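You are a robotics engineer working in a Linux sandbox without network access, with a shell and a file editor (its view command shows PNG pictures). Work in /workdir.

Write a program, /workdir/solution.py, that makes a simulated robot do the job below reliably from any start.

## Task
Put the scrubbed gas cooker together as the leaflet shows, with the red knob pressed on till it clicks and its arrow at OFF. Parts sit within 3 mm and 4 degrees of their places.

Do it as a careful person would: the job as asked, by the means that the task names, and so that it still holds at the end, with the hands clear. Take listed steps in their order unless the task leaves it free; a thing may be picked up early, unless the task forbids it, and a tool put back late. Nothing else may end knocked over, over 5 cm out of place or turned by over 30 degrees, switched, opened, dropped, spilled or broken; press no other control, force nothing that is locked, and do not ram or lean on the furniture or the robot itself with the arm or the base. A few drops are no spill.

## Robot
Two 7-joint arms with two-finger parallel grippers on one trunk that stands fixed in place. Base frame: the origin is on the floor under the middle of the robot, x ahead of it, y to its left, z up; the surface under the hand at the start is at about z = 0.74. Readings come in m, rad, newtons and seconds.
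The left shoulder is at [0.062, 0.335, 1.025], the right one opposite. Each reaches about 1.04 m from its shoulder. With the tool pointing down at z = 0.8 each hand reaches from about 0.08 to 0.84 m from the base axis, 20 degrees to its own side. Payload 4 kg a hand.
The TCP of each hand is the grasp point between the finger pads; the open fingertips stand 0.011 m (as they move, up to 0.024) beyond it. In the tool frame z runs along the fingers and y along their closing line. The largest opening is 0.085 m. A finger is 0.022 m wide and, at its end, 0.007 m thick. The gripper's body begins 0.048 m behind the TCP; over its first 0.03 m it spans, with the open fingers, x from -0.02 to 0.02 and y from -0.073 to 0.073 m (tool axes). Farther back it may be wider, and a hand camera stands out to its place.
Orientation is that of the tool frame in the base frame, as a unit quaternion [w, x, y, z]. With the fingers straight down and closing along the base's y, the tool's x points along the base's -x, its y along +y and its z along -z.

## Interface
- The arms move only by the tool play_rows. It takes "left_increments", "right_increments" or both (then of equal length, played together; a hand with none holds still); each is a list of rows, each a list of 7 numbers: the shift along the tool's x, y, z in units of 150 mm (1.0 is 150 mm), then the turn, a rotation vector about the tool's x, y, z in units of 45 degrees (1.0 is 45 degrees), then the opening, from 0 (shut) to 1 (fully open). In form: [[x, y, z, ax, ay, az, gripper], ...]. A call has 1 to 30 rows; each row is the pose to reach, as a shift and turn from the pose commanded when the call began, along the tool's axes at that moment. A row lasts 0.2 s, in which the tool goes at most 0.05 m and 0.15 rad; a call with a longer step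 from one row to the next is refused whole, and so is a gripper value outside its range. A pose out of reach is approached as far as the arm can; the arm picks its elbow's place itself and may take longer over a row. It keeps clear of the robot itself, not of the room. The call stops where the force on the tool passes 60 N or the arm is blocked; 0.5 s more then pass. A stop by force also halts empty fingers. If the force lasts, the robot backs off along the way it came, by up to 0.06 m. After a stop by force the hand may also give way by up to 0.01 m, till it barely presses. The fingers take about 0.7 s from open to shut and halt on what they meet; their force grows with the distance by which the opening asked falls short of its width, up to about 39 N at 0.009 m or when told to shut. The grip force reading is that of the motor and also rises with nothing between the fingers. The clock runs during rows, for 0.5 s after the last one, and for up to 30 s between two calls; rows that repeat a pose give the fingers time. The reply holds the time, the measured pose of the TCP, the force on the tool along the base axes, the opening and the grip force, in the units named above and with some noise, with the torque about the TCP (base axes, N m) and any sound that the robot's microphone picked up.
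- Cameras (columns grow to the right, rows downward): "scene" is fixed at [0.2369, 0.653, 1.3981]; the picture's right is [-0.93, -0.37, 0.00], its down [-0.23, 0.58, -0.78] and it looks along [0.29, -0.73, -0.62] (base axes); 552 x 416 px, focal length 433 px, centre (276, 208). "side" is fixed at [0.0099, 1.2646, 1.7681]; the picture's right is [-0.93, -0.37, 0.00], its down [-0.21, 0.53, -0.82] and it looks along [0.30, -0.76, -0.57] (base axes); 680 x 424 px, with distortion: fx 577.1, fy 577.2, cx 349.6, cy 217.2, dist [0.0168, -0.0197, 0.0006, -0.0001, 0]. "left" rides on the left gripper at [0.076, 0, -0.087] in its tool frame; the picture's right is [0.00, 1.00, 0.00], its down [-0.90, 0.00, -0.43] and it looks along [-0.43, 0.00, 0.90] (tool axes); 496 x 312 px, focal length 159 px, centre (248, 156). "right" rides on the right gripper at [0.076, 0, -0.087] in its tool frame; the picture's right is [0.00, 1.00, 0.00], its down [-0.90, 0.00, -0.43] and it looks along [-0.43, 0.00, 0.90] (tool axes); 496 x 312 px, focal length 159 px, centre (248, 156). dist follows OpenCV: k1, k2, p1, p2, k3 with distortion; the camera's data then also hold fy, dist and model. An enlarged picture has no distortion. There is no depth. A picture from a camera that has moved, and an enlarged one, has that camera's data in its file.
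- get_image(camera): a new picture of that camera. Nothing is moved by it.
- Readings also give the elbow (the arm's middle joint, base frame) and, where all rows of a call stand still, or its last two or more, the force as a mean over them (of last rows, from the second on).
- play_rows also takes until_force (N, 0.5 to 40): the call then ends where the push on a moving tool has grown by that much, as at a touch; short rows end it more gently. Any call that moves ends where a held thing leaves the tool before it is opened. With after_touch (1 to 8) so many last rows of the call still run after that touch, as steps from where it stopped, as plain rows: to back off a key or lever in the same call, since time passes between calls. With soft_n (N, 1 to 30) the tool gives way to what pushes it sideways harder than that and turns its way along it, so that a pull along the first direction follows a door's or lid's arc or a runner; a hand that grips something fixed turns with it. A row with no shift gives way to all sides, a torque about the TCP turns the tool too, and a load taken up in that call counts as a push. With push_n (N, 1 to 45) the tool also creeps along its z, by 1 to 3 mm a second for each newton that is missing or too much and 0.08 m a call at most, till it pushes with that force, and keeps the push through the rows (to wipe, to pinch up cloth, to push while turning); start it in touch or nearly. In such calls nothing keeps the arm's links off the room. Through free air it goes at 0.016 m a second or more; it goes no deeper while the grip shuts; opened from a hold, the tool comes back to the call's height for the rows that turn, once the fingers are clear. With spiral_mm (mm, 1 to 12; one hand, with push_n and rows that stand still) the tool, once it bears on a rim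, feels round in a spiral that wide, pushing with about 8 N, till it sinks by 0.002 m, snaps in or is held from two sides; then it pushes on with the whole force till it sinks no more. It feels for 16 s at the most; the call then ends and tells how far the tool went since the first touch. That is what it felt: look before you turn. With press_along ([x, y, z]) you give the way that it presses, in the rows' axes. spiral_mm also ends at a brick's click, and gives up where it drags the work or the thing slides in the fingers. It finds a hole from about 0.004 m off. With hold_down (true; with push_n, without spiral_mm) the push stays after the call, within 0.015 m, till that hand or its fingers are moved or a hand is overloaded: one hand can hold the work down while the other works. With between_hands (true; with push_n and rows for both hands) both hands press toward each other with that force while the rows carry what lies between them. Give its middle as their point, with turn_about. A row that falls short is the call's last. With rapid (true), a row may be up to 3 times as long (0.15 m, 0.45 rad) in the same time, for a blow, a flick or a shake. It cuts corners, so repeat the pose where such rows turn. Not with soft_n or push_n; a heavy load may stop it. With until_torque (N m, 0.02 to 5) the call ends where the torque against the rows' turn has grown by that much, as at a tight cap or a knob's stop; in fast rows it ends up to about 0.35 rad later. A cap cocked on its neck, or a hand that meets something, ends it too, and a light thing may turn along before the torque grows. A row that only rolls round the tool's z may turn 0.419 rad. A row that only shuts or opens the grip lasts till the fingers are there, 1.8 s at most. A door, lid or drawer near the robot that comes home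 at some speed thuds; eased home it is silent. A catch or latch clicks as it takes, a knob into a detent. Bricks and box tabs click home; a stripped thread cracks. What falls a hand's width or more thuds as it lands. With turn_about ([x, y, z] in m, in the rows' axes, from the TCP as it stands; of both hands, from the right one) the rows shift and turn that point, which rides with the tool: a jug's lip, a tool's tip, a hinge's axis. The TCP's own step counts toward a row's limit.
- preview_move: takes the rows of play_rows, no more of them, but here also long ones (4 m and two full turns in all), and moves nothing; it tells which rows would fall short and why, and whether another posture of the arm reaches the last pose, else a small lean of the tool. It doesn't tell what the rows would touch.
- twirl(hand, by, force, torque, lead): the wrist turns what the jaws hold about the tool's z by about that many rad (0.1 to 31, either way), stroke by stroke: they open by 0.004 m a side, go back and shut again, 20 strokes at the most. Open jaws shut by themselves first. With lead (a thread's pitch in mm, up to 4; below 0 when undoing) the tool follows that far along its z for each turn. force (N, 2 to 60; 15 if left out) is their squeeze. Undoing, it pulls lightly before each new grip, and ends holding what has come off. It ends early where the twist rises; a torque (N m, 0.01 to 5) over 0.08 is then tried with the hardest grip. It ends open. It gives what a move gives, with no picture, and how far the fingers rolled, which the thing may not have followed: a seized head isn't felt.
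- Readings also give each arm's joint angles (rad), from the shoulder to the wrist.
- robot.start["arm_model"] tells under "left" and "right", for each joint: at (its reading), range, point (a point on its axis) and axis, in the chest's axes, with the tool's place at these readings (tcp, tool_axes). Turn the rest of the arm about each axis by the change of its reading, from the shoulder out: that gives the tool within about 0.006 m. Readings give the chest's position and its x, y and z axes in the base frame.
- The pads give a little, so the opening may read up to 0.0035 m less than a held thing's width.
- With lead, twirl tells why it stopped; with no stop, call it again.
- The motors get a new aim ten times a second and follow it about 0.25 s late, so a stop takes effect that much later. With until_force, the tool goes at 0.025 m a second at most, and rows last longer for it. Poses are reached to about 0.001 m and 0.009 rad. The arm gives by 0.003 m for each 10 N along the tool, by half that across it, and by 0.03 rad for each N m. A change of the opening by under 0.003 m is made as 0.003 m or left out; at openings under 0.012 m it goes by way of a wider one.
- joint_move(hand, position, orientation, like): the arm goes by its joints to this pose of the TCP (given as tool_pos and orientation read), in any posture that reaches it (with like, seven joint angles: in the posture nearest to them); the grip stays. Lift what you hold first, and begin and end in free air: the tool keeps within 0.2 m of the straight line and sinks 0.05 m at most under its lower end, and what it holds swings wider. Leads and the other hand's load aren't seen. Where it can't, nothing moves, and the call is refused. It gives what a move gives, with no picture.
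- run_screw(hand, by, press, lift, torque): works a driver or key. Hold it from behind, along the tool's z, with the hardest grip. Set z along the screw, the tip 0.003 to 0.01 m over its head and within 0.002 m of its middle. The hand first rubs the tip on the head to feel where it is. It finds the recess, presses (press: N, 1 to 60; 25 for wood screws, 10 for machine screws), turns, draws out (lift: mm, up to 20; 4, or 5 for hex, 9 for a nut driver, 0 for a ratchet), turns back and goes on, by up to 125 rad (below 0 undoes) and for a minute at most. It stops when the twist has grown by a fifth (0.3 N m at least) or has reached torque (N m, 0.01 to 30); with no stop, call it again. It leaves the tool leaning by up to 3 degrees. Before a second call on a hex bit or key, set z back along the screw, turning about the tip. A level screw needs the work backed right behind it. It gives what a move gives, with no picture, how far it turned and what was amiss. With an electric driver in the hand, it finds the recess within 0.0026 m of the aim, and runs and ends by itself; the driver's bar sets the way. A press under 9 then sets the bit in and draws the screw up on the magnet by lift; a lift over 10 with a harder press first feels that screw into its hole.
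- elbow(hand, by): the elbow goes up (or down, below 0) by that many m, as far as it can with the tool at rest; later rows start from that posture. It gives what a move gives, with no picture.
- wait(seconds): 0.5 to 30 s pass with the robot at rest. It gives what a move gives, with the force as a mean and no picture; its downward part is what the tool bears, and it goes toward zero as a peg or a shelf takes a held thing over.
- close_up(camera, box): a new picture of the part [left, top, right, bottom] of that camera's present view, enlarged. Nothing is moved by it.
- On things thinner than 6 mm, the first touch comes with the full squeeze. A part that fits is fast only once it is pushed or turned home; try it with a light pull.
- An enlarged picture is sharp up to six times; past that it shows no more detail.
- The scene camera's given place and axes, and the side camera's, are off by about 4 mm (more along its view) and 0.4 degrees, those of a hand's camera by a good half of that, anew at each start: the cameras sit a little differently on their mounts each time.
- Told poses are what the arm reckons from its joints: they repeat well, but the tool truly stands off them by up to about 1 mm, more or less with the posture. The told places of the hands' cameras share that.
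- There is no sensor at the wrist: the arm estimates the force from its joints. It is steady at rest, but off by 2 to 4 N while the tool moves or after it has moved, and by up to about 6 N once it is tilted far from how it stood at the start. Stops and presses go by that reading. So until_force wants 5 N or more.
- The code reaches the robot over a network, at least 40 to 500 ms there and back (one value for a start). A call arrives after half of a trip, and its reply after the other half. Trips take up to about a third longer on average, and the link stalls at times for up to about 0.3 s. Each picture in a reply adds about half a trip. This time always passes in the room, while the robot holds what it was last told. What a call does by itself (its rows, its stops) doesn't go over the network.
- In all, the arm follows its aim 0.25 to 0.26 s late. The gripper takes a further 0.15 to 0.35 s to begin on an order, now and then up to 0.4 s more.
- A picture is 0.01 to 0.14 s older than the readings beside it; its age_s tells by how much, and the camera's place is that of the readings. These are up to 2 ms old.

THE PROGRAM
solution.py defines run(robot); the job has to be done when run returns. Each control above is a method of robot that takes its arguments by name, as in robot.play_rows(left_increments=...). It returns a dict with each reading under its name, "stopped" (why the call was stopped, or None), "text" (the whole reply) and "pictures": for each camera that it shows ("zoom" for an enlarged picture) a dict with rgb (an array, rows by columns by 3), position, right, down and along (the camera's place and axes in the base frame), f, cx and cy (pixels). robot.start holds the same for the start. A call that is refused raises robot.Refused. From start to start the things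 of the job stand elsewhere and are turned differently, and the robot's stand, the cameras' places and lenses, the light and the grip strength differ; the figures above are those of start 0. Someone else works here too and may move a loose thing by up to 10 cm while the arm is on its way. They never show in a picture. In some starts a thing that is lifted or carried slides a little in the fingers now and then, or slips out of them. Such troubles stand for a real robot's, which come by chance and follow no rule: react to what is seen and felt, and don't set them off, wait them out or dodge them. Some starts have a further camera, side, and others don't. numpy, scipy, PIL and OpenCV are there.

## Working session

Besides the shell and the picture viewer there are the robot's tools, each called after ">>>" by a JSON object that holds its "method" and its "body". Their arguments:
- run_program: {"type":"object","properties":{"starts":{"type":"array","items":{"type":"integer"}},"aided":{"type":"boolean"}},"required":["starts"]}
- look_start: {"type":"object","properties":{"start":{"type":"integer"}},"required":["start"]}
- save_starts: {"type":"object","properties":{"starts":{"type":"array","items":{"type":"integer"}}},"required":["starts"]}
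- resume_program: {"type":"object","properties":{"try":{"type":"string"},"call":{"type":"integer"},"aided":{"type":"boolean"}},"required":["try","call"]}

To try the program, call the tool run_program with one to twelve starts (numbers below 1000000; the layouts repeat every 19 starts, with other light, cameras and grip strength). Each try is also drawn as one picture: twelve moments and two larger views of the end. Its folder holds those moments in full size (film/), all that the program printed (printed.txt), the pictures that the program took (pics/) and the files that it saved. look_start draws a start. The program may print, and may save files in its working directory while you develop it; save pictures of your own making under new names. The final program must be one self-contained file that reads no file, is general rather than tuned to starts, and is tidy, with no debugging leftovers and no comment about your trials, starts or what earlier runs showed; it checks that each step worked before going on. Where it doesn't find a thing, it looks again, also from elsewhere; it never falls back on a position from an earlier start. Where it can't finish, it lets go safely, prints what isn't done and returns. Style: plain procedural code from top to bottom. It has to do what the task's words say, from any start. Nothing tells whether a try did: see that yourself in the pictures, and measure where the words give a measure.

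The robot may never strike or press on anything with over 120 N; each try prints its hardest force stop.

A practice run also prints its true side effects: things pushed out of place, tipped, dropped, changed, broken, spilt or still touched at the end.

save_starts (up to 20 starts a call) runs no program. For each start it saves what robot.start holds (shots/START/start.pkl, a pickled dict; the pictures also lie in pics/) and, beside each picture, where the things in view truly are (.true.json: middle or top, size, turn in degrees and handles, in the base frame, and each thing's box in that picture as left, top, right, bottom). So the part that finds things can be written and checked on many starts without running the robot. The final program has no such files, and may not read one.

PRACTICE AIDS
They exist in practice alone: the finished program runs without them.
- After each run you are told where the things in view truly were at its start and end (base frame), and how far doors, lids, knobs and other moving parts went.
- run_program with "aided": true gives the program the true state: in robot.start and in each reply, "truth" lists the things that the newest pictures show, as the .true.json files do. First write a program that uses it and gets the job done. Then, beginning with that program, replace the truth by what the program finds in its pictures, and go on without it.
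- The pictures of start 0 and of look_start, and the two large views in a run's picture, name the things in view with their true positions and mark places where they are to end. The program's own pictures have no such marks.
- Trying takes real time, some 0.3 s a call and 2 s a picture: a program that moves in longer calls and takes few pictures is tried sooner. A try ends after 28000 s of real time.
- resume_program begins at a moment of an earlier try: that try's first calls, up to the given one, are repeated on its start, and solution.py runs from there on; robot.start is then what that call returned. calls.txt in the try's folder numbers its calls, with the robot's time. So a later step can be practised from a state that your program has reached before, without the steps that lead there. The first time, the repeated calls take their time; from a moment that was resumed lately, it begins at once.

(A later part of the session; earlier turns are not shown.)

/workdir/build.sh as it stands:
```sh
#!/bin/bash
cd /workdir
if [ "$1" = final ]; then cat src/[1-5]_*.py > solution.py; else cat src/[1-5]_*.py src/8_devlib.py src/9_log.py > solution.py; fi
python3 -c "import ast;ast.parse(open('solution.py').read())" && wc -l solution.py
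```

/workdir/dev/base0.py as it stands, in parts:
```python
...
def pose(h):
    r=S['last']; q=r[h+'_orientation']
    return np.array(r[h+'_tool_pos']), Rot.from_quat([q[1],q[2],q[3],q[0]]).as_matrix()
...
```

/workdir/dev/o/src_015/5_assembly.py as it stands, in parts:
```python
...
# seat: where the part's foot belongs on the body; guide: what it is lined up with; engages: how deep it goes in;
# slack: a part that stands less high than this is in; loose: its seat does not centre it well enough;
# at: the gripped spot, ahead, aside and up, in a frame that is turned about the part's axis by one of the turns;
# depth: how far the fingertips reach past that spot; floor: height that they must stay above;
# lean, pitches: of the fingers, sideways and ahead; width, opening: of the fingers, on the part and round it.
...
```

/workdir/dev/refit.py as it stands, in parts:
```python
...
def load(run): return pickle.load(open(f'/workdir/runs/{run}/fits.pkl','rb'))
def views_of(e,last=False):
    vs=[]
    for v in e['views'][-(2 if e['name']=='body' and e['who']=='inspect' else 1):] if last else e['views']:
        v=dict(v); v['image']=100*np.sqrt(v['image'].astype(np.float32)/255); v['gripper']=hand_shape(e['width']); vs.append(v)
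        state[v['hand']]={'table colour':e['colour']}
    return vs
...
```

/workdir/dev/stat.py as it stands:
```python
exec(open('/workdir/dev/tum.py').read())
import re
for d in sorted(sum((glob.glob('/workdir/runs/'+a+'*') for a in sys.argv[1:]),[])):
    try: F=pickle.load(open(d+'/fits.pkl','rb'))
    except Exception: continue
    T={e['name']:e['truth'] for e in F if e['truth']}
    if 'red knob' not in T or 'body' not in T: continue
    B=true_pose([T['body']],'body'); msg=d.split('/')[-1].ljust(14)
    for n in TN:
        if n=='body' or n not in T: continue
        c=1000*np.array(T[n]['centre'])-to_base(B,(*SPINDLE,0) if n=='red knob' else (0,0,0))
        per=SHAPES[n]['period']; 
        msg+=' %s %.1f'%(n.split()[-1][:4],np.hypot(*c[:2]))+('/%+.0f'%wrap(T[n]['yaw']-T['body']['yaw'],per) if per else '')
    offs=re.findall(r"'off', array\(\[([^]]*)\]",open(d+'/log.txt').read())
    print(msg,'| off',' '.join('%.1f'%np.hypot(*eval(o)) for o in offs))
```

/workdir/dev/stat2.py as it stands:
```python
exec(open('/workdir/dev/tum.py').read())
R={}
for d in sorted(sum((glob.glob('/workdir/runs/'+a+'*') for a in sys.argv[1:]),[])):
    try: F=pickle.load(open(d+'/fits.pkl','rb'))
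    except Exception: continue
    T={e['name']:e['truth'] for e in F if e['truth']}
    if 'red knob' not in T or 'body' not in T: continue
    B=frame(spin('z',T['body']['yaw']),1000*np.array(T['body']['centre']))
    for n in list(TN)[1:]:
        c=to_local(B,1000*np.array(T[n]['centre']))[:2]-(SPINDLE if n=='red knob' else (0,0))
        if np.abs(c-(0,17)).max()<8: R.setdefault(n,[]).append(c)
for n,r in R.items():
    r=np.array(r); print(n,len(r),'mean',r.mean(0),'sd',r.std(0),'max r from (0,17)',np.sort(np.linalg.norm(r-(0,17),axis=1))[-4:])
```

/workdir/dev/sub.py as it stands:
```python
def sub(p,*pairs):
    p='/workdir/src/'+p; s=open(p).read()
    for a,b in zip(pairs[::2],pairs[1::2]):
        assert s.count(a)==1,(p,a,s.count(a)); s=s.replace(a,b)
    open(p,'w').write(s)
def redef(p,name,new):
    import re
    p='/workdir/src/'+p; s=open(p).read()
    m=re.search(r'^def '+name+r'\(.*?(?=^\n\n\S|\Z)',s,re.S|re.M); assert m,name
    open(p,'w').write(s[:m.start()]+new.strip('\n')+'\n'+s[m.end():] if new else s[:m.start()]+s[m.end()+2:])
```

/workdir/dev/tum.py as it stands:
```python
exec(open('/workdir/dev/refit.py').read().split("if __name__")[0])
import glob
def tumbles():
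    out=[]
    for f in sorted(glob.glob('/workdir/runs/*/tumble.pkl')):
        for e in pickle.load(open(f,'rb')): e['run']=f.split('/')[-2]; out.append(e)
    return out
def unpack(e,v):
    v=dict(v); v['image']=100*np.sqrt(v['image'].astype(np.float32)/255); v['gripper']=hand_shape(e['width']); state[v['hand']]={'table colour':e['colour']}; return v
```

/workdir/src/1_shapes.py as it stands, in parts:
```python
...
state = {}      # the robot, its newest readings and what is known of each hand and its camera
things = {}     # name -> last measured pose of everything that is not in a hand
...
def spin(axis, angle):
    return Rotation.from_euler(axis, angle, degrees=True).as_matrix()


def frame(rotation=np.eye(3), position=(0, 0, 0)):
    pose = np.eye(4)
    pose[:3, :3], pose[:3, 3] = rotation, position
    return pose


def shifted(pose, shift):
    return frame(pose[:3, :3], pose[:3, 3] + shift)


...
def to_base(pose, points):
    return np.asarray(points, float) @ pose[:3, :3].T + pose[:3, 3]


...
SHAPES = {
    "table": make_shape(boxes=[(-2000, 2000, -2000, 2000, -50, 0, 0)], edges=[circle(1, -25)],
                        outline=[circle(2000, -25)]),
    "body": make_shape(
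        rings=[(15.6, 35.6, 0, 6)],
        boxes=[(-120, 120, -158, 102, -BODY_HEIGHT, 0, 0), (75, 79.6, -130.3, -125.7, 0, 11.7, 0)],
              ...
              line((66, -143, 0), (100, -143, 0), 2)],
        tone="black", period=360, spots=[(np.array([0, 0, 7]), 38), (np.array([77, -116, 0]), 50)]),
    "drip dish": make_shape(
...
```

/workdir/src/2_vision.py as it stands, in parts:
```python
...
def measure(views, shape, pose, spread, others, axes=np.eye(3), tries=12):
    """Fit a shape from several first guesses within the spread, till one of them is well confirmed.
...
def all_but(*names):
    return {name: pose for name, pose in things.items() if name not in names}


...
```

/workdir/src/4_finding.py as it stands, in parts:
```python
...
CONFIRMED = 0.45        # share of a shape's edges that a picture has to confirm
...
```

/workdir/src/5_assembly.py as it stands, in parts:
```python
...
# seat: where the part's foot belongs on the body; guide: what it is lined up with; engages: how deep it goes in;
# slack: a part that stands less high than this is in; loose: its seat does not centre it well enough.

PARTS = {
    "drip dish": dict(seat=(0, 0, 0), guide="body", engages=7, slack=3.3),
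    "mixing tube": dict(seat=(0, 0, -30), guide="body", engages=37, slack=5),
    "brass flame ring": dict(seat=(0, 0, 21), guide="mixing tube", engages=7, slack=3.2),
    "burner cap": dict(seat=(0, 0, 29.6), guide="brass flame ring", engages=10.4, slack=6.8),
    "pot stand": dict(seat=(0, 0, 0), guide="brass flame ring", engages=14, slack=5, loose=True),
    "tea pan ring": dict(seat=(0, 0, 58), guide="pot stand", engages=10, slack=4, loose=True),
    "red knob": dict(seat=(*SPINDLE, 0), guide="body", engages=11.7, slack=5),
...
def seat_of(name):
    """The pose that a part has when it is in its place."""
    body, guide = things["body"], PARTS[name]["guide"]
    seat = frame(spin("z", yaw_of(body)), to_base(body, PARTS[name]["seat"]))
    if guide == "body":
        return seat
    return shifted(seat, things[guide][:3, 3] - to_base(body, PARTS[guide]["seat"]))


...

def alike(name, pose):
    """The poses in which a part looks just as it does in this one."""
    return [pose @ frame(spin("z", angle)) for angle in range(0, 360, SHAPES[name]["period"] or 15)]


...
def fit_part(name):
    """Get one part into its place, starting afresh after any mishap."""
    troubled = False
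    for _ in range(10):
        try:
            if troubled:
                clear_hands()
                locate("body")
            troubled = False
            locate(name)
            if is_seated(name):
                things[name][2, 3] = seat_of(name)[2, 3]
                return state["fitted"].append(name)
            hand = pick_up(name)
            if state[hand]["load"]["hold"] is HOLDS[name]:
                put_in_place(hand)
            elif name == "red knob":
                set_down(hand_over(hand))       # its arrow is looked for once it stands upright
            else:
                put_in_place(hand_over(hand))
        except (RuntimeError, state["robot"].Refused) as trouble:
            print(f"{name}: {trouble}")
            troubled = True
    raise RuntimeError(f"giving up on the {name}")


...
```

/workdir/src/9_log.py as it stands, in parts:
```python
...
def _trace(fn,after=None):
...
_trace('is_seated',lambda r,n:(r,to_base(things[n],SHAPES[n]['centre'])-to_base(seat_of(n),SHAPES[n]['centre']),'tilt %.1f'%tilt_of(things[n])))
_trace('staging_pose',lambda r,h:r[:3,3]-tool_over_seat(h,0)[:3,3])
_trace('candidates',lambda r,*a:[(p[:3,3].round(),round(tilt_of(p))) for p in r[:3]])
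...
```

View /workdir/dev/m.png

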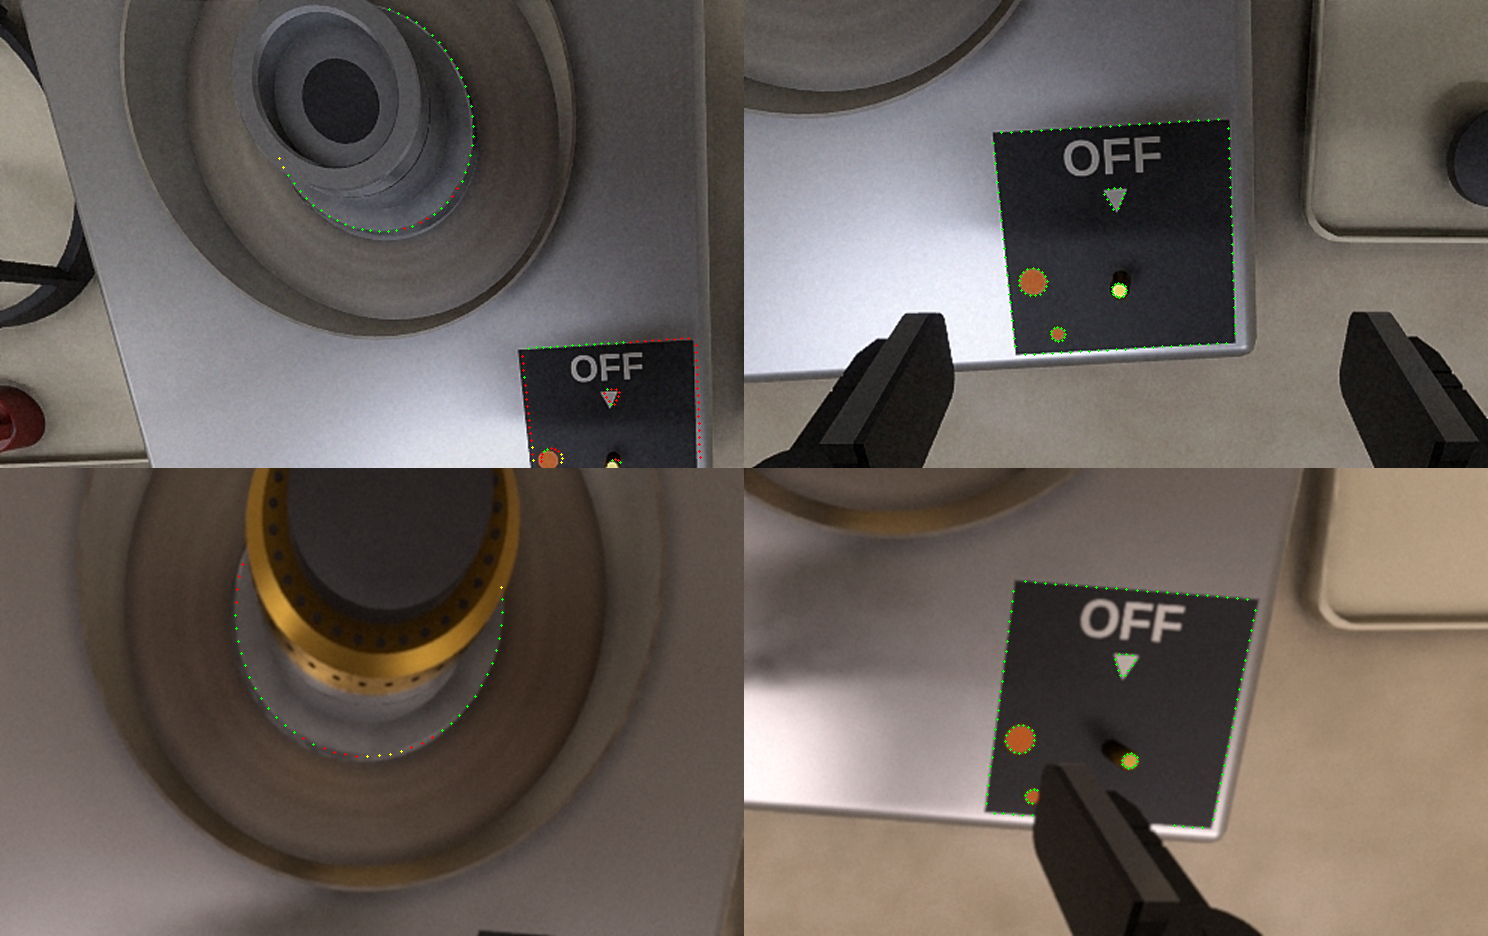

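```bash
cd /workdir && python3 - <<'EOF'
exec(open('/workdir/dev/sub.py').read())
sub('1_shapes.py','''        tone="black", period=360, spots=[(np.array([0, 0, 7]), 38), (np.array([77, -116, 0]), 50)]),''',
'''        tone="black", period=360, fuzz=0.5, spots=[(np.array([0, 0, 7]), 38), (np.array([77, -116, 0]), 50)]),''')
EOF
python3 dev/stat2.py 020 021; python3 dev/stat.py 020 021; grep -h "is_seated.*\(pot stand\|tea pan\)" runs/02[01]*/log.txt | grep -v -E "[0-9]{2}\.[0-9]?,? " | sed 's/.*is_seated//' | head -0; grep -h "is_seated.*\(pot stand\|tea pan\)" runs/02[01]*/log.txt | grep "True" | sed 's/.*is_seated//; s/np.True_//; s/array//' | sort | cut -c1-50 | paste - - 
```

```text
drip dish 19 mean [-0.2 16.6] sd [0.7 0.9] max r from (0,17) [1.4 1.5 2.1 2.2]
mixing tube 19 mean [-0.3 16.8] sd [0.5 0.6] max r from (0,17) [1.1 1.2 1.2 1.3]
brass flame ring 19 mean [-0.4 17.1] sd [0.8 0.9] max r from (0,17) [1.6 1.6 2.  2. ]
burner cap 19 mean [-0.3 17.1] sd [0.6 1. ] max r from (0,17) [1.5 1.5 1.6 2.4]
pot stand 19 mean [-0.4 17.4] sd [0.7 1.3] max r from (0,17) [2.  2.2 2.5 3. ]
tea pan ring 19 mean [-0.6 17.5] sd [1.1 1.1] max r from (0,17) [2.4 2.5 3.  3.2]
red knob 19 mean [-0.1 16.6] sd [0.5 0.5] max r from (0,17) [1.  1.2 1.2 1.6]
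020_start0     dish 2.6 tube 1.5 ring 1.3 cap 0.5 stan 1.3/+0 ring 1.3/+1 knob 0.2/+3 | off 0.4 1.2 0.6 0.5 0.4 0.5 0.5
020_start14    dish 1.5 tube 1.1 ring 1.1 cap 1.1 stan 1.8/-1 ring 2.7/+0 knob 2.0/+0 | off 0.8 0.3 0.9 0.5 0.9 0.7 0.3
020_start15    dish 1.2 tube 0.4 ring 0.4 cap 1.0 stan 0.6/+0 ring 0.6/+0 knob 1.3/+0 | off 0.5 0.7 0.3 0.6 0.6 0.4 0.3
020_start17    dish 2.6 tube 1.7 ring 2.5 cap 1.5 stan 3.5/+0 ring 1.8/+0 knob 1.7/+0 | off 0.2 0.2 0.5 0.2 0.9 0.7 0.9
020_start18    dish 0.2 tube 1.1 ring 2.1 cap 1.3 stan 2.0/+0 ring 2.7/+0 knob 0.8/+1 | off 0.3 0.6 0.6 0.4 1.8 0.4 0.3
020_start3     dish 1.5 tube 0.5 ring 1.3 cap 0.6 stan 1.6/+0 ring 2.0/+0 knob 1.4/+0 | off 0.1 0.6 0.9 1.2 1.3 0.6 0.2
020_start9     dish 0.6 tube 0.6 ring 0.6 cap 0.6 stan 0.6/+0 ring 0.6/-1 knob 0.9/-1 | off 0.6 0.6 0.8 0.4 0.3 0.5 0.4
021_start10    dish 1.1 tube 1.2 ring 0.5 cap 0.5 stan 0.5/+0 ring 1.0/+0 knob 0.7/+0 | off 0.1 0.2 0.2 0.1 1.4 1.4 0.1
021_start19    dish 0.6 tube 0.4 ring 1.0 cap 1.0 stan 0.4/+0 ring 1.4/+0 knob 1.1/+0 | off 0.2 0.5 0.6 0.4 0.1 0.4 0.4
021_start20    dish 1.5 tube 1.5 ring 1.9 cap 1.9 stan 1.9/+0 ring 1.9/+0 knob 1.2/+0 | off 0.4 0.4 0.7 0.7 0.2 0.4 0.3
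021_start21    dish 1.8 tube 0.5 ring 1.5 cap 1.5 stan 1.5/+0 ring 0.5/+0 knob 1.7/+0 | off 0.5 0.5 0.4 0.4 0.3 0.7 0.4
021_start22    dish 0.6 tube 0.5 ring 1.3 cap 0.6 stan 1.6/-1 ring 0.6/+0 knob 1.4/+0 | off 0.6 0.1 1.1 0.4 1.0 1.0 0.7
021_start23    dish 1.6 tube 1.6 ring 0.6 cap 0.6 stan 1.5/+0 ring 1.5/+1 knob 0.3/+1 | off 0.8 0.3 0.8 2.9 0.7 1.1 0.4 0.4
021_start24    dish 1.7 tube 1.5 ring 1.5 cap 2.8 stan 2.0/+0 ring 2.7/+0 knob 1.2/+0 | off 0.2 0.6 0.6 0.4 0.1 0.8 0.5
021_start25    dish 0.8 tube 0.7 ring 0.8 cap 0.8 stan 0.8/+0 ring 2.1/+0 knob 0.7/+0 | off 0.4 0.5 0.5 0.6 0.7 0.2 0.9
021_start26    dish 1.5 tube 0.5 ring 1.7 cap 1.7 stan 1.7/+0 ring 1.0/+0 knob 0.8/+0 | off 0.4 0.7 0.7 0.8 0.1 0.8 0.5
021_start27    dish 1.6 tube 1.6 ring 0.8 cap 0.8 stan 0.8/+0 ring 1.7/+0 knob 1.1/+0 | off 0.5 0.6 0.4 0.3 0.3 0.4 0.3
021_start28    dish 0.6 tube 0.6 ring 0.6 cap 0.6 stan 0.9/+0 ring 0.9/+0 knob 0.9/-1 | off 0.4 1.0 0.7 0.4 0.3 0.4 0.4
021_start29    dish 1.2 tube 0.5 ring 1.2 cap 1.2 stan 1.2/+0 ring 1.9/+0 knob 0.7/+0 | off 0.4 0.9 1.2 0.1 0.7 0.5 0.9
 ['pot stand'] (, ([ 0. ,  0.6, -0.1]), 'tilt 0.0'	 ['pot stand'] (, ([ 0. , -0.2, -0.5]), 'tilt 0.0'
 ['pot stand'] (, ([ 0.2, -0.2, -0. ]), 'tilt 0.0'	 ['pot stand'] (, ([ 0.5,  0. , -0.7]), 'tilt 0.0'
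 ['pot stand'] (, ([ 0.5, -0. ,  0.7]), 'tilt 0.0'	 ['pot stand'] (, ([ 0.5, -0.2,  0.4]), 'tilt 0.0'
 ['pot stand'] (, ([ 0.7,  0.1, -0.3]), 'tilt 0.0'	 ['pot stand'] (, ([ 0.9, -0.6,  0.1]), 'tilt 0.0'
 ['pot stand'] (, ([ 1. , -0.1, -0.5]), 'tilt 0.0'	 ['pot stand'] (, ([ 1.1, -0.1,  0.7]), 'tilt 0.0'
 ['pot stand'] (, ([ 1.3, -0.9, -0.8]), 'tilt 0.0'	 ['pot stand'] (, ([-0. ,  0.1,  0.7]), 'tilt 0.0'
 ['pot stand'] (, ([-0. ,  0.2, -0.4]), 'tilt 0.0'	 ['pot stand'] (, ([-0.1, -0.2,  0.4]), 'tilt 0.0'
 ['pot stand'] (, ([-0.2,  0.2, -1.3]), 'tilt 0.0'	 ['pot stand'] (, ([0.3, 0.5, 0.9]), 'tilt 0.0')
 ['pot stand'] (, ([0.5, 0.8, 1.1]), 'tilt 0.0')	 ['pot stand'] (, ([0.6, 0.6, 0.4]), 'tilt 0.0')
 ['pot stand'] (, ([1. , 0.2, 0.4]), 'tilt 0.0')	 ['tea pan ring'] (, ([ 0.1, -0.1, -0.1]), 'tilt 0
 ['tea pan ring'] (, ([ 0.2, -0.3,  0.4]), 'tilt 0	 ['tea pan ring'] (, ([ 0.2, -0.3,  0.5]), 'tilt 0
 ['tea pan ring'] (, ([ 0.2, -0.3,  0.6]), 'tilt 0	 ['tea pan ring'] (, ([ 0.3,  0.6, -0. ]), 'tilt 0
 ['tea pan ring'] (, ([ 0.3, -0.3,  1.2]), 'tilt 0	 ['tea pan ring'] (, ([ 0.4,  0.4, -0.6]), 'tilt 0
 ['tea pan ring'] (, ([ 0.7, -0.2, -1. ]), 'tilt 0	 ['tea pan ring'] (, ([ 0.7, -0.5,  0.6]), 'tilt 0
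 ['tea pan ring'] (, ([-0.1,  0.5,  0.7]), 'tilt 0	 ['tea pan ring'] (, ([-0.1, -0.1,  1.3]), 'tilt 0
 ['tea pan ring'] (, ([-0.5,  0.5, -1. ]), 'tilt 0	 ['tea pan ring'] (, ([-0.5, -0.2,  0.7]), 'tilt 0
 ['tea pan ring'] (, ([-0.9,  0.1,  0.8]), 'tilt 0	 ['tea pan ring'] (, ([-1.2,  0.3,  0.3]), 'tilt 0
 ['tea pan ring'] (, ([-1.4,  0.8, -0. ]), 'tilt 0	 ['tea pan ring'] (, ([0.2, 0.5, 1.3]), 'tilt 0.0'
 ['tea pan ring'] (, ([0.4, 0.7, 0.6]), 'tilt 0.0'	 ['tea pan ring'] (, ([1. , 0.2, 0.8]), 'tilt 0.0'
```

```bash
cd /workdir && cat > dev/t_off.py <<'EOF'
exec(open('/workdir/dev/tum.py').read())
exec(compile(open('/workdir/src/4_finding.py').read(),'find','exec'))
state['fitted']=[]; R={}
np.set_printoptions(precision=2)
for d in sorted(glob.glob('/workdir/runs/02[01]*')):
    F=pickle.load(open(d+'/fits.pkl','rb')); k=0; bt=None; msg=d.split('/')[-1].ljust(12)
    while k<len(F)-1:
        e=F[k]
        if e['name']=='body' and e['truth']: bt=e['truth']
        if e['who']=='inspect' and F[k+1]['who']=='inspect' and e['name']==F[k+1]['name']:
            name=e['name']; f=F[k+1]; k+=1
            if name in sys.argv[1:] and e['out'][2,3]>770 and 'body' in e['others'] and np.hypot(*(e['out']-e['others']['body'])[:2,3])<8:
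                things.clear(); things.update(e['others']); things[name]=e['out']
                vs=views_of(e)+views_of(f)
                B=things['body'].copy(); B[:2,3]=e['out'][:2,3]
                fs=[measure([v],SHAPES['body'],B,(1.5,1.5,.3,.01,.01,.01),all_but('body'),tries=4) for v in vs]
                off=e['out'][:2,3]-np.mean([p[:2,3] for p,q in fs],axis=0)
                jp,jq=measure(vs,SHAPES['body'],B,(1.5,1.5,2,.01,.01,.5),all_but('body'),tries=4)
                offj=e['out'][:2,3]-jp[:2,3]
                T=1000*np.array(e['truth']['centre'])[:2]-to_base(frame(spin('z',bt['yaw']),1000*np.array(bt['centre'])),(0,17,0))[:2]
                if np.abs(T).max()<6:
                    R.setdefault(name,[]).append(np.r_[T,off-T,offj-T,min(q for p,q in fs),jq]); msg+=' %s %s q%.2f |'%(T.round(1),off.round(1),min(q for p,q in fs))
        k+=1
    if len(sys.argv)==2: print(msg)
for n,r in R.items():
    r=np.array(r); print(n,len(r),'mean',r.mean(0),'\n   sd',r.std(0),'min q',r[:,-2:].min(0))
EOF
python3 dev/t_off.py "brass flame ring"; python3 dev/t_off.py "mixing tube" "burner cap" "pot stand" "tea pan ring"
```

```text
020_start0   [ 0.  -1.2] [ 0.6 -0.8] q0.94 | [ 0.  -1.2] [ 1.1 -1. ] q0.93 |
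020_start10 
020_start14  [1. 1.] [1.1 1.2] q0.96 | [1. 1.] [1.  1.1] q0.97 |
020_start15  [0.1 0.2] [ 0.5 -0.1] q0.92 | [0.1 0.2] [ 0.5 -0.2] q0.90 |
020_start17  [2.  0.1] [0.3 0.2] q0.97 | [2.  0.1] [0.9 0.2] q1.00 |
020_start18  [0.3 2. ] [0.6 1.1] q1.00 | [0.3 2. ] [0.7 0.7] q0.95 |
020_start3   [0.  0.2] [0.9 0.3] q0.97 | [1.  1.2] [1.6 0.8] q0.89 |
020_start9   [ 1.  -0.3] [0.7 0.2] q0.90 | [ 1.  -0.3] [1.2 0.1] q0.95 |
021_start10  [0.  0.1] [-0.1  0.3] q0.94 | [0.  0.1] [0.2 0.3] q0.94 |
021_start19  [1.4 0.5] [0.9 0.6] q0.96 | [1.4 0.5] [1.4 0.8] q0.97 |
021_start20  [-1.  -1.2] [-0.2 -0.7] q1.00 | [-1.  -1.2] [-0.2 -0.8] q0.96 |
021_start21  [0.  0.1] [-0.2  0.4] q0.91 | [-1.   0.1] [-0.4  0.4] q0.95 |
021_start22  [1.  0.2] [0.8 0.8] q0.86 | [1.  1.2] [1.  0.9] q0.89 |
021_start23  [ 0.  -0.6] [ 0.2 -0.2] q0.98 | [1.  0.4] [0.5 0.7] q0.98 |
021_start24  [-1.   0.3] [-0.5  1.2] q1.00 | [-1.   0.3] [-0.4  1.1] q0.94 |
021_start25  [1.1 0.5] [0.5 0.9] q0.91 | [1.1 0.5] [0.8 0.6] q0.88 |
021_start26  [0.  0.9] [0.6 1.2] q0.98 | [-1.   0.9] [0.5 1.2] q0.95 |
021_start27  [0.  0.6] [0.2 0.2] q0.99 | [0.  0.6] [0.5 0.4] q0.97 |
021_start28  [ 0.  -0.3] [0.2 0.4] q0.96 | [ 0.  -0.3] [0.2 0.4] q0.90 |
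021_start29  [1.  1.1] [0.9 0.9] q0.98 | [1.  1.1] [1.  0.7] q0.98 |
brass flame ring 38 mean [0.37 0.3  0.16 0.14 0.01 0.14 0.95 0.93] 
   sd [0.81 0.75 0.57 0.44 0.63 0.55 0.04 0.04] min q [0.86 0.83]
mixing tube 20 mean [-0.05  0.16  0.14  0.13  0.02  0.08  0.96  0.94] 
   sd [0.63 0.5  0.5  0.39 0.58 0.35 0.02 0.03] min q [0.91 0.89]
burner cap 19 mean [ 0.32  0.27  0.11  0.2  -0.01  0.25  0.96  0.94] 
   sd [0.94 0.63 0.49 0.38 0.5  0.41 0.02 0.03] min q [0.89 0.9 ]
pot stand 38 mean [ 0.74  0.35  0.88  0.21  0.83 -0.12  0.87  0.89] 
   sd [1.22 0.68 0.84 0.79 0.74 0.77 0.06 0.05] min q [0.71 0.74]
tea pan ring 19 mean [ 0.69  0.69  0.74 -0.33  0.16  0.06  0.9   0.91] 
   sd [1.14 0.99 0.67 0.63 0.6  0.66 0.04 0.04] min q [0.78 0.85]
```

```bash
cd /workdir && python3 - <<'EOF'
exec(open('/workdir/dev/sub.py').read())
sub('5_assembly.py',
'''# slack: a part that stands less high than this is in; loose: its seat does not centre it well enough.
''','''# slack: a part that stands less high than this is in; loose: its seat does not centre it well enough;
# follows: the share by which such a part goes along with a guide that stands off the burner's axis.
''',
'''engages=14, slack=5, loose=True),''','''engages=14, slack=5, loose=True, follows=0),''',
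'''engages=10, slack=4, loose=True),''','''engages=10, slack=4, loose=True, follows=0.5),''',
'''    return shifted(seat, things[guide][:3, 3] - to_base(body, PARTS[guide]["seat"]))
''','''    return shifted(seat, PARTS[name].get("follows", 1) * (things[guide][:3, 3] - to_base(body, PARTS[guide]["seat"])))
''',
'''def alike(name, pose):''','''def count_as_fitted(name):
    """Take note of a seated part. The pictures of the flame ring also tell where the burner's axis lies under it."""
    things[name][2, 3] = seat_of(name)[2, 3]
    if name == "brass flame ring":
        things["body"][:2, 3] = things[name][:2, 3]
        fits = [measure([view], SHAPES["body"], things["body"], (1.5, 1.5, 0.3, 0.01, 0.01, 0.01), all_but("body"))
                for view in state["views"]]
        if all(quality > CONFIRMED for _, quality in fits):
            things["body"][:2, 3] = np.mean([pose[:2, 3] for pose, _ in fits], axis=0)
    state["fitted"].append(name)


def alike(name, pose):''',
'''                things[name][2, 3] = seat_of(name)[2, 3]
                return state["fitted"].append(name)
''','''                return count_as_fitted(name)
''')
sub('9_log.py',"_trace('staging_pose'","_trace('count_as_fitted',lambda r,n:(things[n]-things['body'])[:2,3])\n_trace('staging_pose'")
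EOF
./build.sh
```

```text
1516 solution.py
```

>>> {"method": "run_program", "body": {"starts": [30,31,32,33,34,35,36,37,38,39,40,41], "aided": true}}

```text
start 30: the program ran to its end; ended at 422 s after 253 calls; force stops 0; side effects: none; picture: runs/022_start30/film.png
truly, at the start (base frame, m): small cooker body middle [0.634, -0.073, 0.782], turned -92.0 degrees; drip dish middle [0.706, -0.319, 0.751], turned -87.0 degrees; mixing tube middle [0.659, -0.457, 0.772], turned -87.0 degrees; brass flame ring middle [0.582, -0.477, 0.754], turned -18.0 degrees; burner cap middle [0.576, -0.307, 0.752], turned -87.0 degrees; black pot stand middle [0.695, 0.205, 0.778], turned -84.0 degrees; tea pan ring middle [0.584, 0.33, 0.749], turned -84.0 degrees; red flame knob middle [0.565, 0.2, 0.757], turned -14.0 degrees; right cooker tray middle [0.674, -0.371, 0.745], turned -87.0 degrees; left cooker tray middle [0.663, 0.25, 0.745], turned -84.0 degrees
truly, at the end (base frame, m): small cooker body middle [0.634, -0.073, 0.782], turned -92.0 degrees; drip dish middle [0.65, -0.074, 0.819], turned -43.0 degrees; mixing tube middle [0.651, -0.074, 0.81], turned -47.0 degrees; brass flame ring middle [0.651, -0.073, 0.842], turned 100.0 degrees; burner cap middle [0.651, -0.073, 0.852], turned -43.0 degrees; black pot stand middle [0.65, -0.073, 0.846], turned -92.0 degrees; tea pan ring middle [0.651, -0.074, 0.875], turned -92.0 degrees; red flame knob middle [0.519, -0.146, 0.825], turned -92.0 degrees; right cooker tray middle [0.676, -0.37, 0.745], turned -86.0 degrees; left cooker tray middle [0.663, 0.25, 0.745], turned -84.0 degrees
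The cooker is assembled.

start 31: the program ran to its end; ended at 421 s after 276 calls; force stops 0; side effects: none; picture: runs/022_start31/film.png
truly, at the start (base frame, m): small cooker body middle [0.633, 0.029, 0.782], turned -99.0 degrees; drip dish middle [0.72, -0.225, 0.751], turned -90.0 degrees; mixing tube middle [0.665, -0.36, 0.772], turned -90.0 degrees; brass flame ring middle [0.591, -0.282, 0.753], turned -105.0 degrees; burner cap middle [0.591, -0.205, 0.752], turned -90.0 degrees; black pot stand middle [0.696, 0.332, 0.778], turned -85.0 degrees; tea pan ring middle [0.587, 0.46, 0.749], turned -85.0 degrees; red flame knob middle [0.566, 0.33, 0.757], turned -15.0 degrees; right cooker tray middle [0.685, -0.275, 0.745], turned -90.0 degrees; left cooker tray middle [0.664, 0.378, 0.745], turned -85.0 degrees
truly, at the end (base frame, m): small cooker body middle [0.633, 0.029, 0.782], turned -99.0 degrees; drip dish middle [0.65, 0.026, 0.819], turned -39.0 degrees; mixing tube middle [0.649, 0.027, 0.81], turned -55.0 degrees; brass flame ring middle [0.649, 0.027, 0.842], turned -40.0 degrees; burner cap middle [0.649, 0.027, 0.852], turned -43.0 degrees; black pot stand middle [0.649, 0.026, 0.846], turned -99.0 degrees; tea pan ring middle [0.649, 0.027, 0.875], turned -99.0 degrees; red flame knob middle [0.51, -0.03, 0.825], turned -99.0 degrees; left cooker tray middle [0.664, 0.378, 0.745], turned -85.0 degrees; right cooker tray middle [0.685, -0.275, 0.745], turned -90.0 degrees
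burner cap: the burner cap slipped in the fingers
The cooker is assembled.

start 32: the program ran to its end; ended at 437 s after 276 calls; force stops 0; side effects: none; picture: runs/022_start32/film.png
truly, at the start (base frame, m): small cooker body middle [0.625, -0.079, 0.782], turned -94.0 degrees; drip dish middle [0.72, -0.325, 0.751], turned -90.0 degrees; mixing tube middle [0.665, -0.46, 0.772], turned -90.0 degrees; brass flame ring middle [0.499, -0.396, 0.749], turned -102.0 degrees; burner cap middle [0.591, -0.305, 0.752], turned -90.0 degrees; black pot stand middle [0.678, 0.206, 0.778], turned -76.0 degrees; tea pan ring middle [0.55, 0.314, 0.749], turned -76.0 degrees; red flame knob middle [0.55, 0.182, 0.757], turned -6.0 degrees; left cooker tray middle [0.639, 0.246, 0.745], turned -76.0 degrees; right cooker tray middle [0.685, -0.375, 0.745], turned -90.0 degrees
truly, at the end (base frame, m): small cooker body middle [0.625, -0.079, 0.782], turned -94.0 degrees; drip dish middle [0.641, -0.081, 0.819], turned -171.0 degrees; mixing tube middle [0.642, -0.08, 0.81], turned -48.0 degrees; brass flame ring middle [0.642, -0.08, 0.842], turned -30.0 degrees; burner cap middle [0.642, -0.08, 0.852], turned -51.0 degrees; black pot stand middle [0.643, -0.081, 0.846], turned -95.0 degrees; tea pan ring middle [0.643, -0.081, 0.875], turned -95.0 degrees; red flame knob middle [0.508, -0.147, 0.825], turned -95.0 degrees; right cooker tray middle [0.685, -0.375, 0.745], turned -90.0 degrees; left cooker tray middle [0.639, 0.246, 0.745], turned -76.0 degrees
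drip dish: the fingers met something beside the drip dish
The cooker is assembled.

start 33: the program ran to its end; ended at 441 s after 259 calls; force stops 0; side effects: none; picture: runs/022_start33/film.png
truly, at the start (base frame, m): small cooker body middle [0.659, -0.019, 0.782], turned -90.0 degrees; drip dish middle [0.72, -0.275, 0.751], turned -90.0 degrees; mixing tube middle [0.665, -0.41, 0.772], turned -90.0 degrees; brass flame ring middle [0.504, -0.375, 0.749], turned -17.0 degrees; burner cap middle [0.591, -0.255, 0.752], turned -90.0 degrees; black pot stand middle [0.691, 0.281, 0.778], turned -81.0 degrees; tea pan ring middle [0.573, 0.401, 0.749], turned -81.0 degrees; red flame knob middle [0.561, 0.269, 0.757], turned -11.0 degrees; left cooker tray middle [0.656, 0.325, 0.745], turned -81.0 degrees
truly, at the end (base frame, m): small cooker body middle [0.659, -0.019, 0.782], turned -90.0 degrees; drip dish middle [0.677, -0.019, 0.819], turned -45.0 degrees; mixing tube middle [0.676, -0.018, 0.81], turned -60.0 degrees; brass flame ring middle [0.676, -0.018, 0.842], turned 57.0 degrees; burner cap middle [0.677, -0.018, 0.852], turned -47.0 degrees; black pot stand middle [0.676, -0.018, 0.846], turned -90.0 degrees; tea pan ring middle [0.676, -0.018, 0.875], turned -90.0 degrees; red flame knob middle [0.547, -0.095, 0.825], turned -90.0 degrees; left cooker tray middle [0.656, 0.325, 0.745], turned -81.0 degrees; right cooker tray middle [0.685, -0.325, 0.745], turned -90.0 degrees
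The cooker is assembled.

start 34: the program ran to its end; ended at 446 s after 259 calls; force stops 0; side effects: none; picture: runs/022_start34/film.png
truly, at the start (base frame, m): small cooker body middle [0.578, 0.026, 0.782], turned -84.0 degrees; drip dish middle [0.67, -0.225, 0.751], turned -90.0 degrees; mixing tube middle [0.615, -0.36, 0.772], turned -90.0 degrees; brass flame ring middle [0.403, -0.225, 0.749], turned 85.0 degrees; burner cap middle [0.541, -0.205, 0.752], turned -90.0 degrees; black pot stand middle [0.644, 0.306, 0.778], turned -88.0 degrees; tea pan ring middle [0.542, 0.439, 0.749], turned -88.0 degrees; red flame knob middle [0.514, 0.31, 0.757], turned -18.0 degrees; right cooker tray middle [0.635, -0.275, 0.745], turned -90.0 degrees; left cooker tray middle [0.615, 0.353, 0.745], turned -88.0 degrees
truly, at the end (base frame, m): small cooker body middle [0.578, 0.026, 0.782], turned -84.0 degrees; drip dish middle [0.595, 0.029, 0.819], turned -26.0 degrees; mixing tube middle [0.596, 0.028, 0.81], turned -54.0 degrees; brass flame ring middle [0.595, 0.028, 0.842], turned 74.0 degrees; burner cap middle [0.595, 0.028, 0.852], turned -41.0 degrees; black pot stand middle [0.596, 0.028, 0.846], turned -84.0 degrees; tea pan ring middle [0.595, 0.028, 0.875], turned -84.0 degrees; red flame knob middle [0.476, -0.062, 0.825], turned -84.0 degrees; left cooker tray middle [0.615, 0.353, 0.745], turned -88.0 degrees; right cooker tray middle [0.635, -0.275, 0.745], turned -90.0 degrees
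The cooker is assembled.

start 35: the program ran to its end; ended at 460 s after 266 calls; force stops 0; side effects: none; picture: runs/022_start35/film.png
truly, at the start (base frame, m): small cooker body middle [0.697, -0.058, 0.782], turned -88.0 degrees; drip dish middle [0.757, -0.327, 0.751], turned -92.0 degrees; mixing tube middle [0.699, -0.461, 0.772], turned -92.0 degrees; brass flame ring middle [0.611, -0.492, 0.754], turned 63.0 degrees; burner cap middle [0.629, -0.304, 0.752], turned -92.0 degrees; black pot stand middle [0.746, 0.187, 0.778], turned -93.0 degrees; tea pan ring middle [0.656, 0.328, 0.749], turned -93.0 degrees; red flame knob middle [0.616, 0.202, 0.757], turned -23.0 degrees; left cooker tray middle [0.72, 0.236, 0.745], turned -93.0 degrees
truly, at the end (base frame, m): small cooker body middle [0.697, -0.058, 0.782], turned -88.0 degrees; drip dish middle [0.715, -0.058, 0.819], turned -61.0 degrees; mixing tube middle [0.714, -0.057, 0.81], turned -58.0 degrees; brass flame ring middle [0.715, -0.057, 0.842], turned 130.0 degrees; burner cap middle [0.715, -0.058, 0.852], turned -44.0 degrees; black pot stand middle [0.714, -0.058, 0.846], turned -88.0 degrees; tea pan ring middle [0.713, -0.057, 0.875], turned -88.0 degrees; red flame knob middle [0.589, -0.14, 0.825], turned -88.0 degrees; right cooker tray middle [0.722, -0.375, 0.745], turned -91.0 degrees
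The cooker is assembled.

start 36: the program ran to its end; ended at 1001 s after 328 calls; force stops 0; side effects: none; picture: runs/022_start36/film.png
truly, at the start (base frame, m): small cooker body middle [0.708, -0.086, 0.782], turned 87.0 degrees; drip dish middle [0.82, -0.325, 0.751], turned -90.0 degrees; mixing tube middle [0.765, -0.46, 0.772], turned -90.0 degrees; brass flame ring middle [0.6, -0.41, 0.749], turned -58.0 degrees; burner cap middle [0.691, -0.305, 0.752], turned -90.0 degrees; black pot stand middle [0.804, 0.205, 0.778], turned -88.0 degrees; tea pan ring middle [0.702, 0.338, 0.749], turned -88.0 degrees; red flame knob middle [0.674, 0.209, 0.757], turned -18.0 degrees; left cooker tray middle [0.775, 0.252, 0.745], turned -88.0 degrees
truly, at the end (base frame, m): small cooker body middle [0.708, -0.086, 0.782], turned 87.0 degrees; drip dish middle [0.692, -0.085, 0.819], turned -127.0 degrees; mixing tube middle [0.765, -0.46, 0.772], turned -90.0 degrees; brass flame ring middle [0.6, -0.41, 0.749], turned -58.0 degrees; burner cap middle [0.691, -0.305, 0.752], turned -90.0 degrees; black pot stand middle [0.804, 0.205, 0.778], turned -88.0 degrees; tea pan ring middle [0.702, 0.338, 0.749], turned -88.0 degrees; red flame knob middle [0.674, 0.209, 0.757], turned -18.0 degrees
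mixing tube: the mixing tube is no longer where it was
mixing tube: the mixing tube is no longer where it was
mixing tube: the mixing tube is no longer where it was
mixing tube: the mixing tube is no longer where it was
mixing tube: the mixing tube is no longer where it was
mixing tube: the mixing tube is no longer where it was
mixing tube: the mixing tube is no longer where it was
mixing tube: the mixing tube is no longer where it was
mixing tube: the mixing tube is no longer where it was
mixing tube: the mixing tube is no longer where it was
giving up on the mixing tube
Not in place: mixing tube, brass flame ring, burner cap, pot stand, tea pan ring, red knob

start 37: the program ran to its end; ended at 639 s after 335 calls; force stops 0; side effects: none; picture: runs/022_start37/film.png
truly, at the start (base frame, m): small cooker body middle [0.648, -0.018, 0.782], turned -100.0 degrees; drip dish middle [0.72, -0.275, 0.751], turned -90.0 degrees; mixing tube middle [0.665, -0.41, 0.772], turned -90.0 degrees; brass flame ring middle [0.5, -0.282, 0.749], turned -146.0 degrees; burner cap middle [0.591, -0.255, 0.752], turned -90.0 degrees; black pot stand middle [0.692, 0.249, 0.778], turned -88.0 degrees; tea pan ring middle [0.589, 0.381, 0.749], turned -88.0 degrees; red flame knob middle [0.562, 0.252, 0.757], turned -18.0 degrees; right cooker tray middle [0.685, -0.325, 0.745], turned -90.0 degrees; left cooker tray middle [0.662, 0.296, 0.745], turned -88.0 degrees
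truly, at the end (base frame, m): small cooker body middle [0.577, 0.008, 0.782], turned -99.0 degrees; drip dish middle [0.594, 0.006, 0.819], turned -39.0 degrees; mixing tube middle [0.594, 0.006, 0.81], turned -54.0 degrees; brass flame ring middle [0.595, 0.006, 0.842], turned -65.0 degrees; burner cap middle [0.595, 0.006, 0.852], turned -104.0 degrees; black pot stand middle [0.594, 0.006, 0.846], turned -99.0 degrees; tea pan ring middle [0.594, 0.006, 0.875], turned -99.0 degrees; red flame knob middle [0.455, -0.05, 0.825], turned -99.0 degrees; left cooker tray middle [0.663, 0.296, 0.745], turned -88.0 degrees; right cooker tray middle [0.685, -0.325, 0.745], turned -90.0 degrees
burner cap: the burner cap slipped in the fingers
pot stand: the pot stand does not sit in the fingers as it should
The cooker is assembled.

start 38: the program ran to its end; ended at 549 s after 314 calls; force stops 0; side effects: none; picture: runs/022_start38/film.png
truly, at the start (base frame, m): small cooker body middle [0.58, -0.112, 0.782], turned -86.0 degrees; drip dish middle [0.67, -0.375, 0.751], turned -90.0 degrees; mixing tube middle [0.615, -0.51, 0.772], turned -90.0 degrees; brass flame ring middle [0.354, -0.47, 0.749], turned -149.0 degrees; burner cap middle [0.541, -0.355, 0.752], turned -90.0 degrees; black pot stand middle [0.629, 0.165, 0.778], turned -78.0 degrees; tea pan ring middle [0.505, 0.279, 0.749], turned -78.0 degrees; red flame knob middle [0.5, 0.147, 0.757], turned -8.0 degrees; left cooker tray middle [0.592, 0.207, 0.745], turned -78.0 degrees; right cooker tray middle [0.635, -0.425, 0.745], turned -90.0 degrees
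truly, at the end (base frame, m): small cooker body middle [0.58, -0.112, 0.782], turned -86.0 degrees; drip dish middle [0.597, -0.109, 0.819], turned -40.0 degrees; mixing tube middle [0.597, -0.11, 0.81], turned -56.0 degrees; brass flame ring middle [0.597, -0.11, 0.842], turned -70.0 degrees; burner cap middle [0.597, -0.11, 0.852], turned -56.0 degrees; black pot stand middle [0.596, -0.108, 0.846], turned -88.0 degrees; tea pan ring middle [0.597, -0.108, 0.875], turned -86.0 degrees; red flame knob middle [0.475, -0.197, 0.825], turned -87.0 degrees; right cooker tray middle [0.635, -0.425, 0.745], turned -90.0 degrees; left cooker tray middle [0.592, 0.207, 0.745], turned -78.0 degrees
The cooker is assembled.

start 39: the program ran to its end; ended at 398 s after 256 calls; force stops 0; side effects: none; picture: runs/022_start39/film.png
truly, at the start (base frame, m): small cooker body middle [0.65, -0.026, 0.782], turned -86.0 degrees; drip dish middle [0.72, -0.275, 0.751], turned -90.0 degrees; mixing tube middle [0.665, -0.41, 0.772], turned -90.0 degrees; brass flame ring middle [0.416, -0.296, 0.749], turned -34.0 degrees; burner cap middle [0.591, -0.255, 0.752], turned -90.0 degrees; black pot stand middle [0.673, 0.246, 0.778], turned -96.0 degrees; tea pan ring middle [0.59, 0.391, 0.749], turned -96.0 degrees; red flame knob middle [0.544, 0.268, 0.757], turned -26.0 degrees; right cooker tray middle [0.685, -0.325, 0.745], turned -90.0 degrees; left cooker tray middle [0.65, 0.296, 0.745], turned -96.0 degrees
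truly, at the end (base frame, m): small cooker body middle [0.65, -0.026, 0.782], turned -86.0 degrees; drip dish middle [0.666, -0.025, 0.819], turned -116.0 degrees; mixing tube middle [0.666, -0.024, 0.81], turned -42.0 degrees; brass flame ring middle [0.667, -0.024, 0.842], turned -75.0 degrees; burner cap middle [0.667, -0.023, 0.852], turned -43.0 degrees; black pot stand middle [0.666, -0.024, 0.846], turned -86.0 degrees; tea pan ring middle [0.667, -0.025, 0.875], turned -86.0 degrees; red flame knob middle [0.544, -0.111, 0.825], turned -86.0 degrees; left cooker tray middle [0.651, 0.297, 0.745], turned -96.0 degrees; right cooker tray middle [0.685, -0.325, 0.745], turned -90.0 degrees
The cooker is assembled.

start 40: the program ran to its end; ended at 562 s after 300 calls; force stops 0; side effects: none; picture: runs/022_start40/film.png
truly, at the start (base frame, m): small cooker body middle [0.648, 0.094, 0.782], turned -87.0 degrees; drip dish middle [0.713, -0.187, 0.751], turned -91.0 degrees; mixing tube middle [0.656, -0.321, 0.772], turned -91.0 degrees; brass flame ring middle [0.392, -0.216, 0.749], turned 103.0 degrees; burner cap middle [0.585, -0.165, 0.752], turned -91.0 degrees; black pot stand middle [0.693, 0.375, 0.778], turned -89.0 degrees; tea pan ring middle [0.593, 0.51, 0.749], turned -89.0 degrees; red flame knob middle [0.562, 0.381, 0.757], turned -19.0 degrees; left cooker tray middle [0.664, 0.423, 0.745], turned -89.0 degrees; right cooker tray middle [0.678, -0.236, 0.745], turned -91.0 degrees
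truly, at the end (base frame, m): small cooker body middle [0.648, 0.094, 0.782], turned -87.0 degrees; drip dish middle [0.664, 0.096, 0.819], turned -73.0 degrees; mixing tube middle [0.665, 0.095, 0.81], turned -64.0 degrees; brass flame ring middle [0.665, 0.095, 0.842], turned -171.0 degrees; burner cap middle [0.665, 0.095, 0.852], turned -89.0 degrees; black pot stand middle [0.665, 0.096, 0.846], turned -87.0 degrees; tea pan ring middle [0.666, 0.095, 0.875], turned -87.0 degrees; red flame knob middle [0.54, 0.012, 0.825], turned -88.0 degrees; left cooker tray middle [0.664, 0.423, 0.745], turned -89.0 degrees; right cooker tray middle [0.678, -0.236, 0.745], turned -91.0 degrees
brass flame ring: the brass flame ring slipped in the fingers
tea pan ring: the tea pan ring slipped in the fingers
The cooker is assembled.

start 41: the program ran to its end; ended at 432 s after 259 calls; force stops 0; side effects: none; picture: runs/022_start41/film.png
truly, at the start (base frame, m): small cooker body middle [0.694, 0.035, 0.782], turned -94.0 degrees; drip dish middle [0.77, -0.225, 0.751], turned -90.0 degrees; mixing tube middle [0.715, -0.36, 0.772], turned -90.0 degrees; brass flame ring middle [0.536, -0.224, 0.749], turned -85.0 degrees; burner cap middle [0.641, -0.205, 0.752], turned -90.0 degrees; black pot stand middle [0.743, 0.322, 0.778], turned -80.0 degrees; tea pan ring middle [0.623, 0.439, 0.749], turned -80.0 degrees; red flame knob middle [0.613, 0.307, 0.757], turned -10.0 degrees
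truly, at the end (base frame, m): small cooker body middle [0.694, 0.035, 0.782], turned -94.0 degrees; drip dish middle [0.711, 0.034, 0.819], turned -33.0 degrees; mixing tube middle [0.711, 0.035, 0.81], turned -65.0 degrees; brass flame ring middle [0.712, 0.035, 0.842], turned -75.0 degrees; burner cap middle [0.711, 0.035, 0.852], turned -31.0 degrees; black pot stand middle [0.711, 0.034, 0.846], turned -94.0 degrees; tea pan ring middle [0.71, 0.035, 0.875], turned -94.0 degrees; red flame knob middle [0.577, -0.034, 0.825], turned -94.0 degrees; left cooker tray middle [0.707, 0.364, 0.745], turned -80.0 degrees
The cooker is assembled.
```

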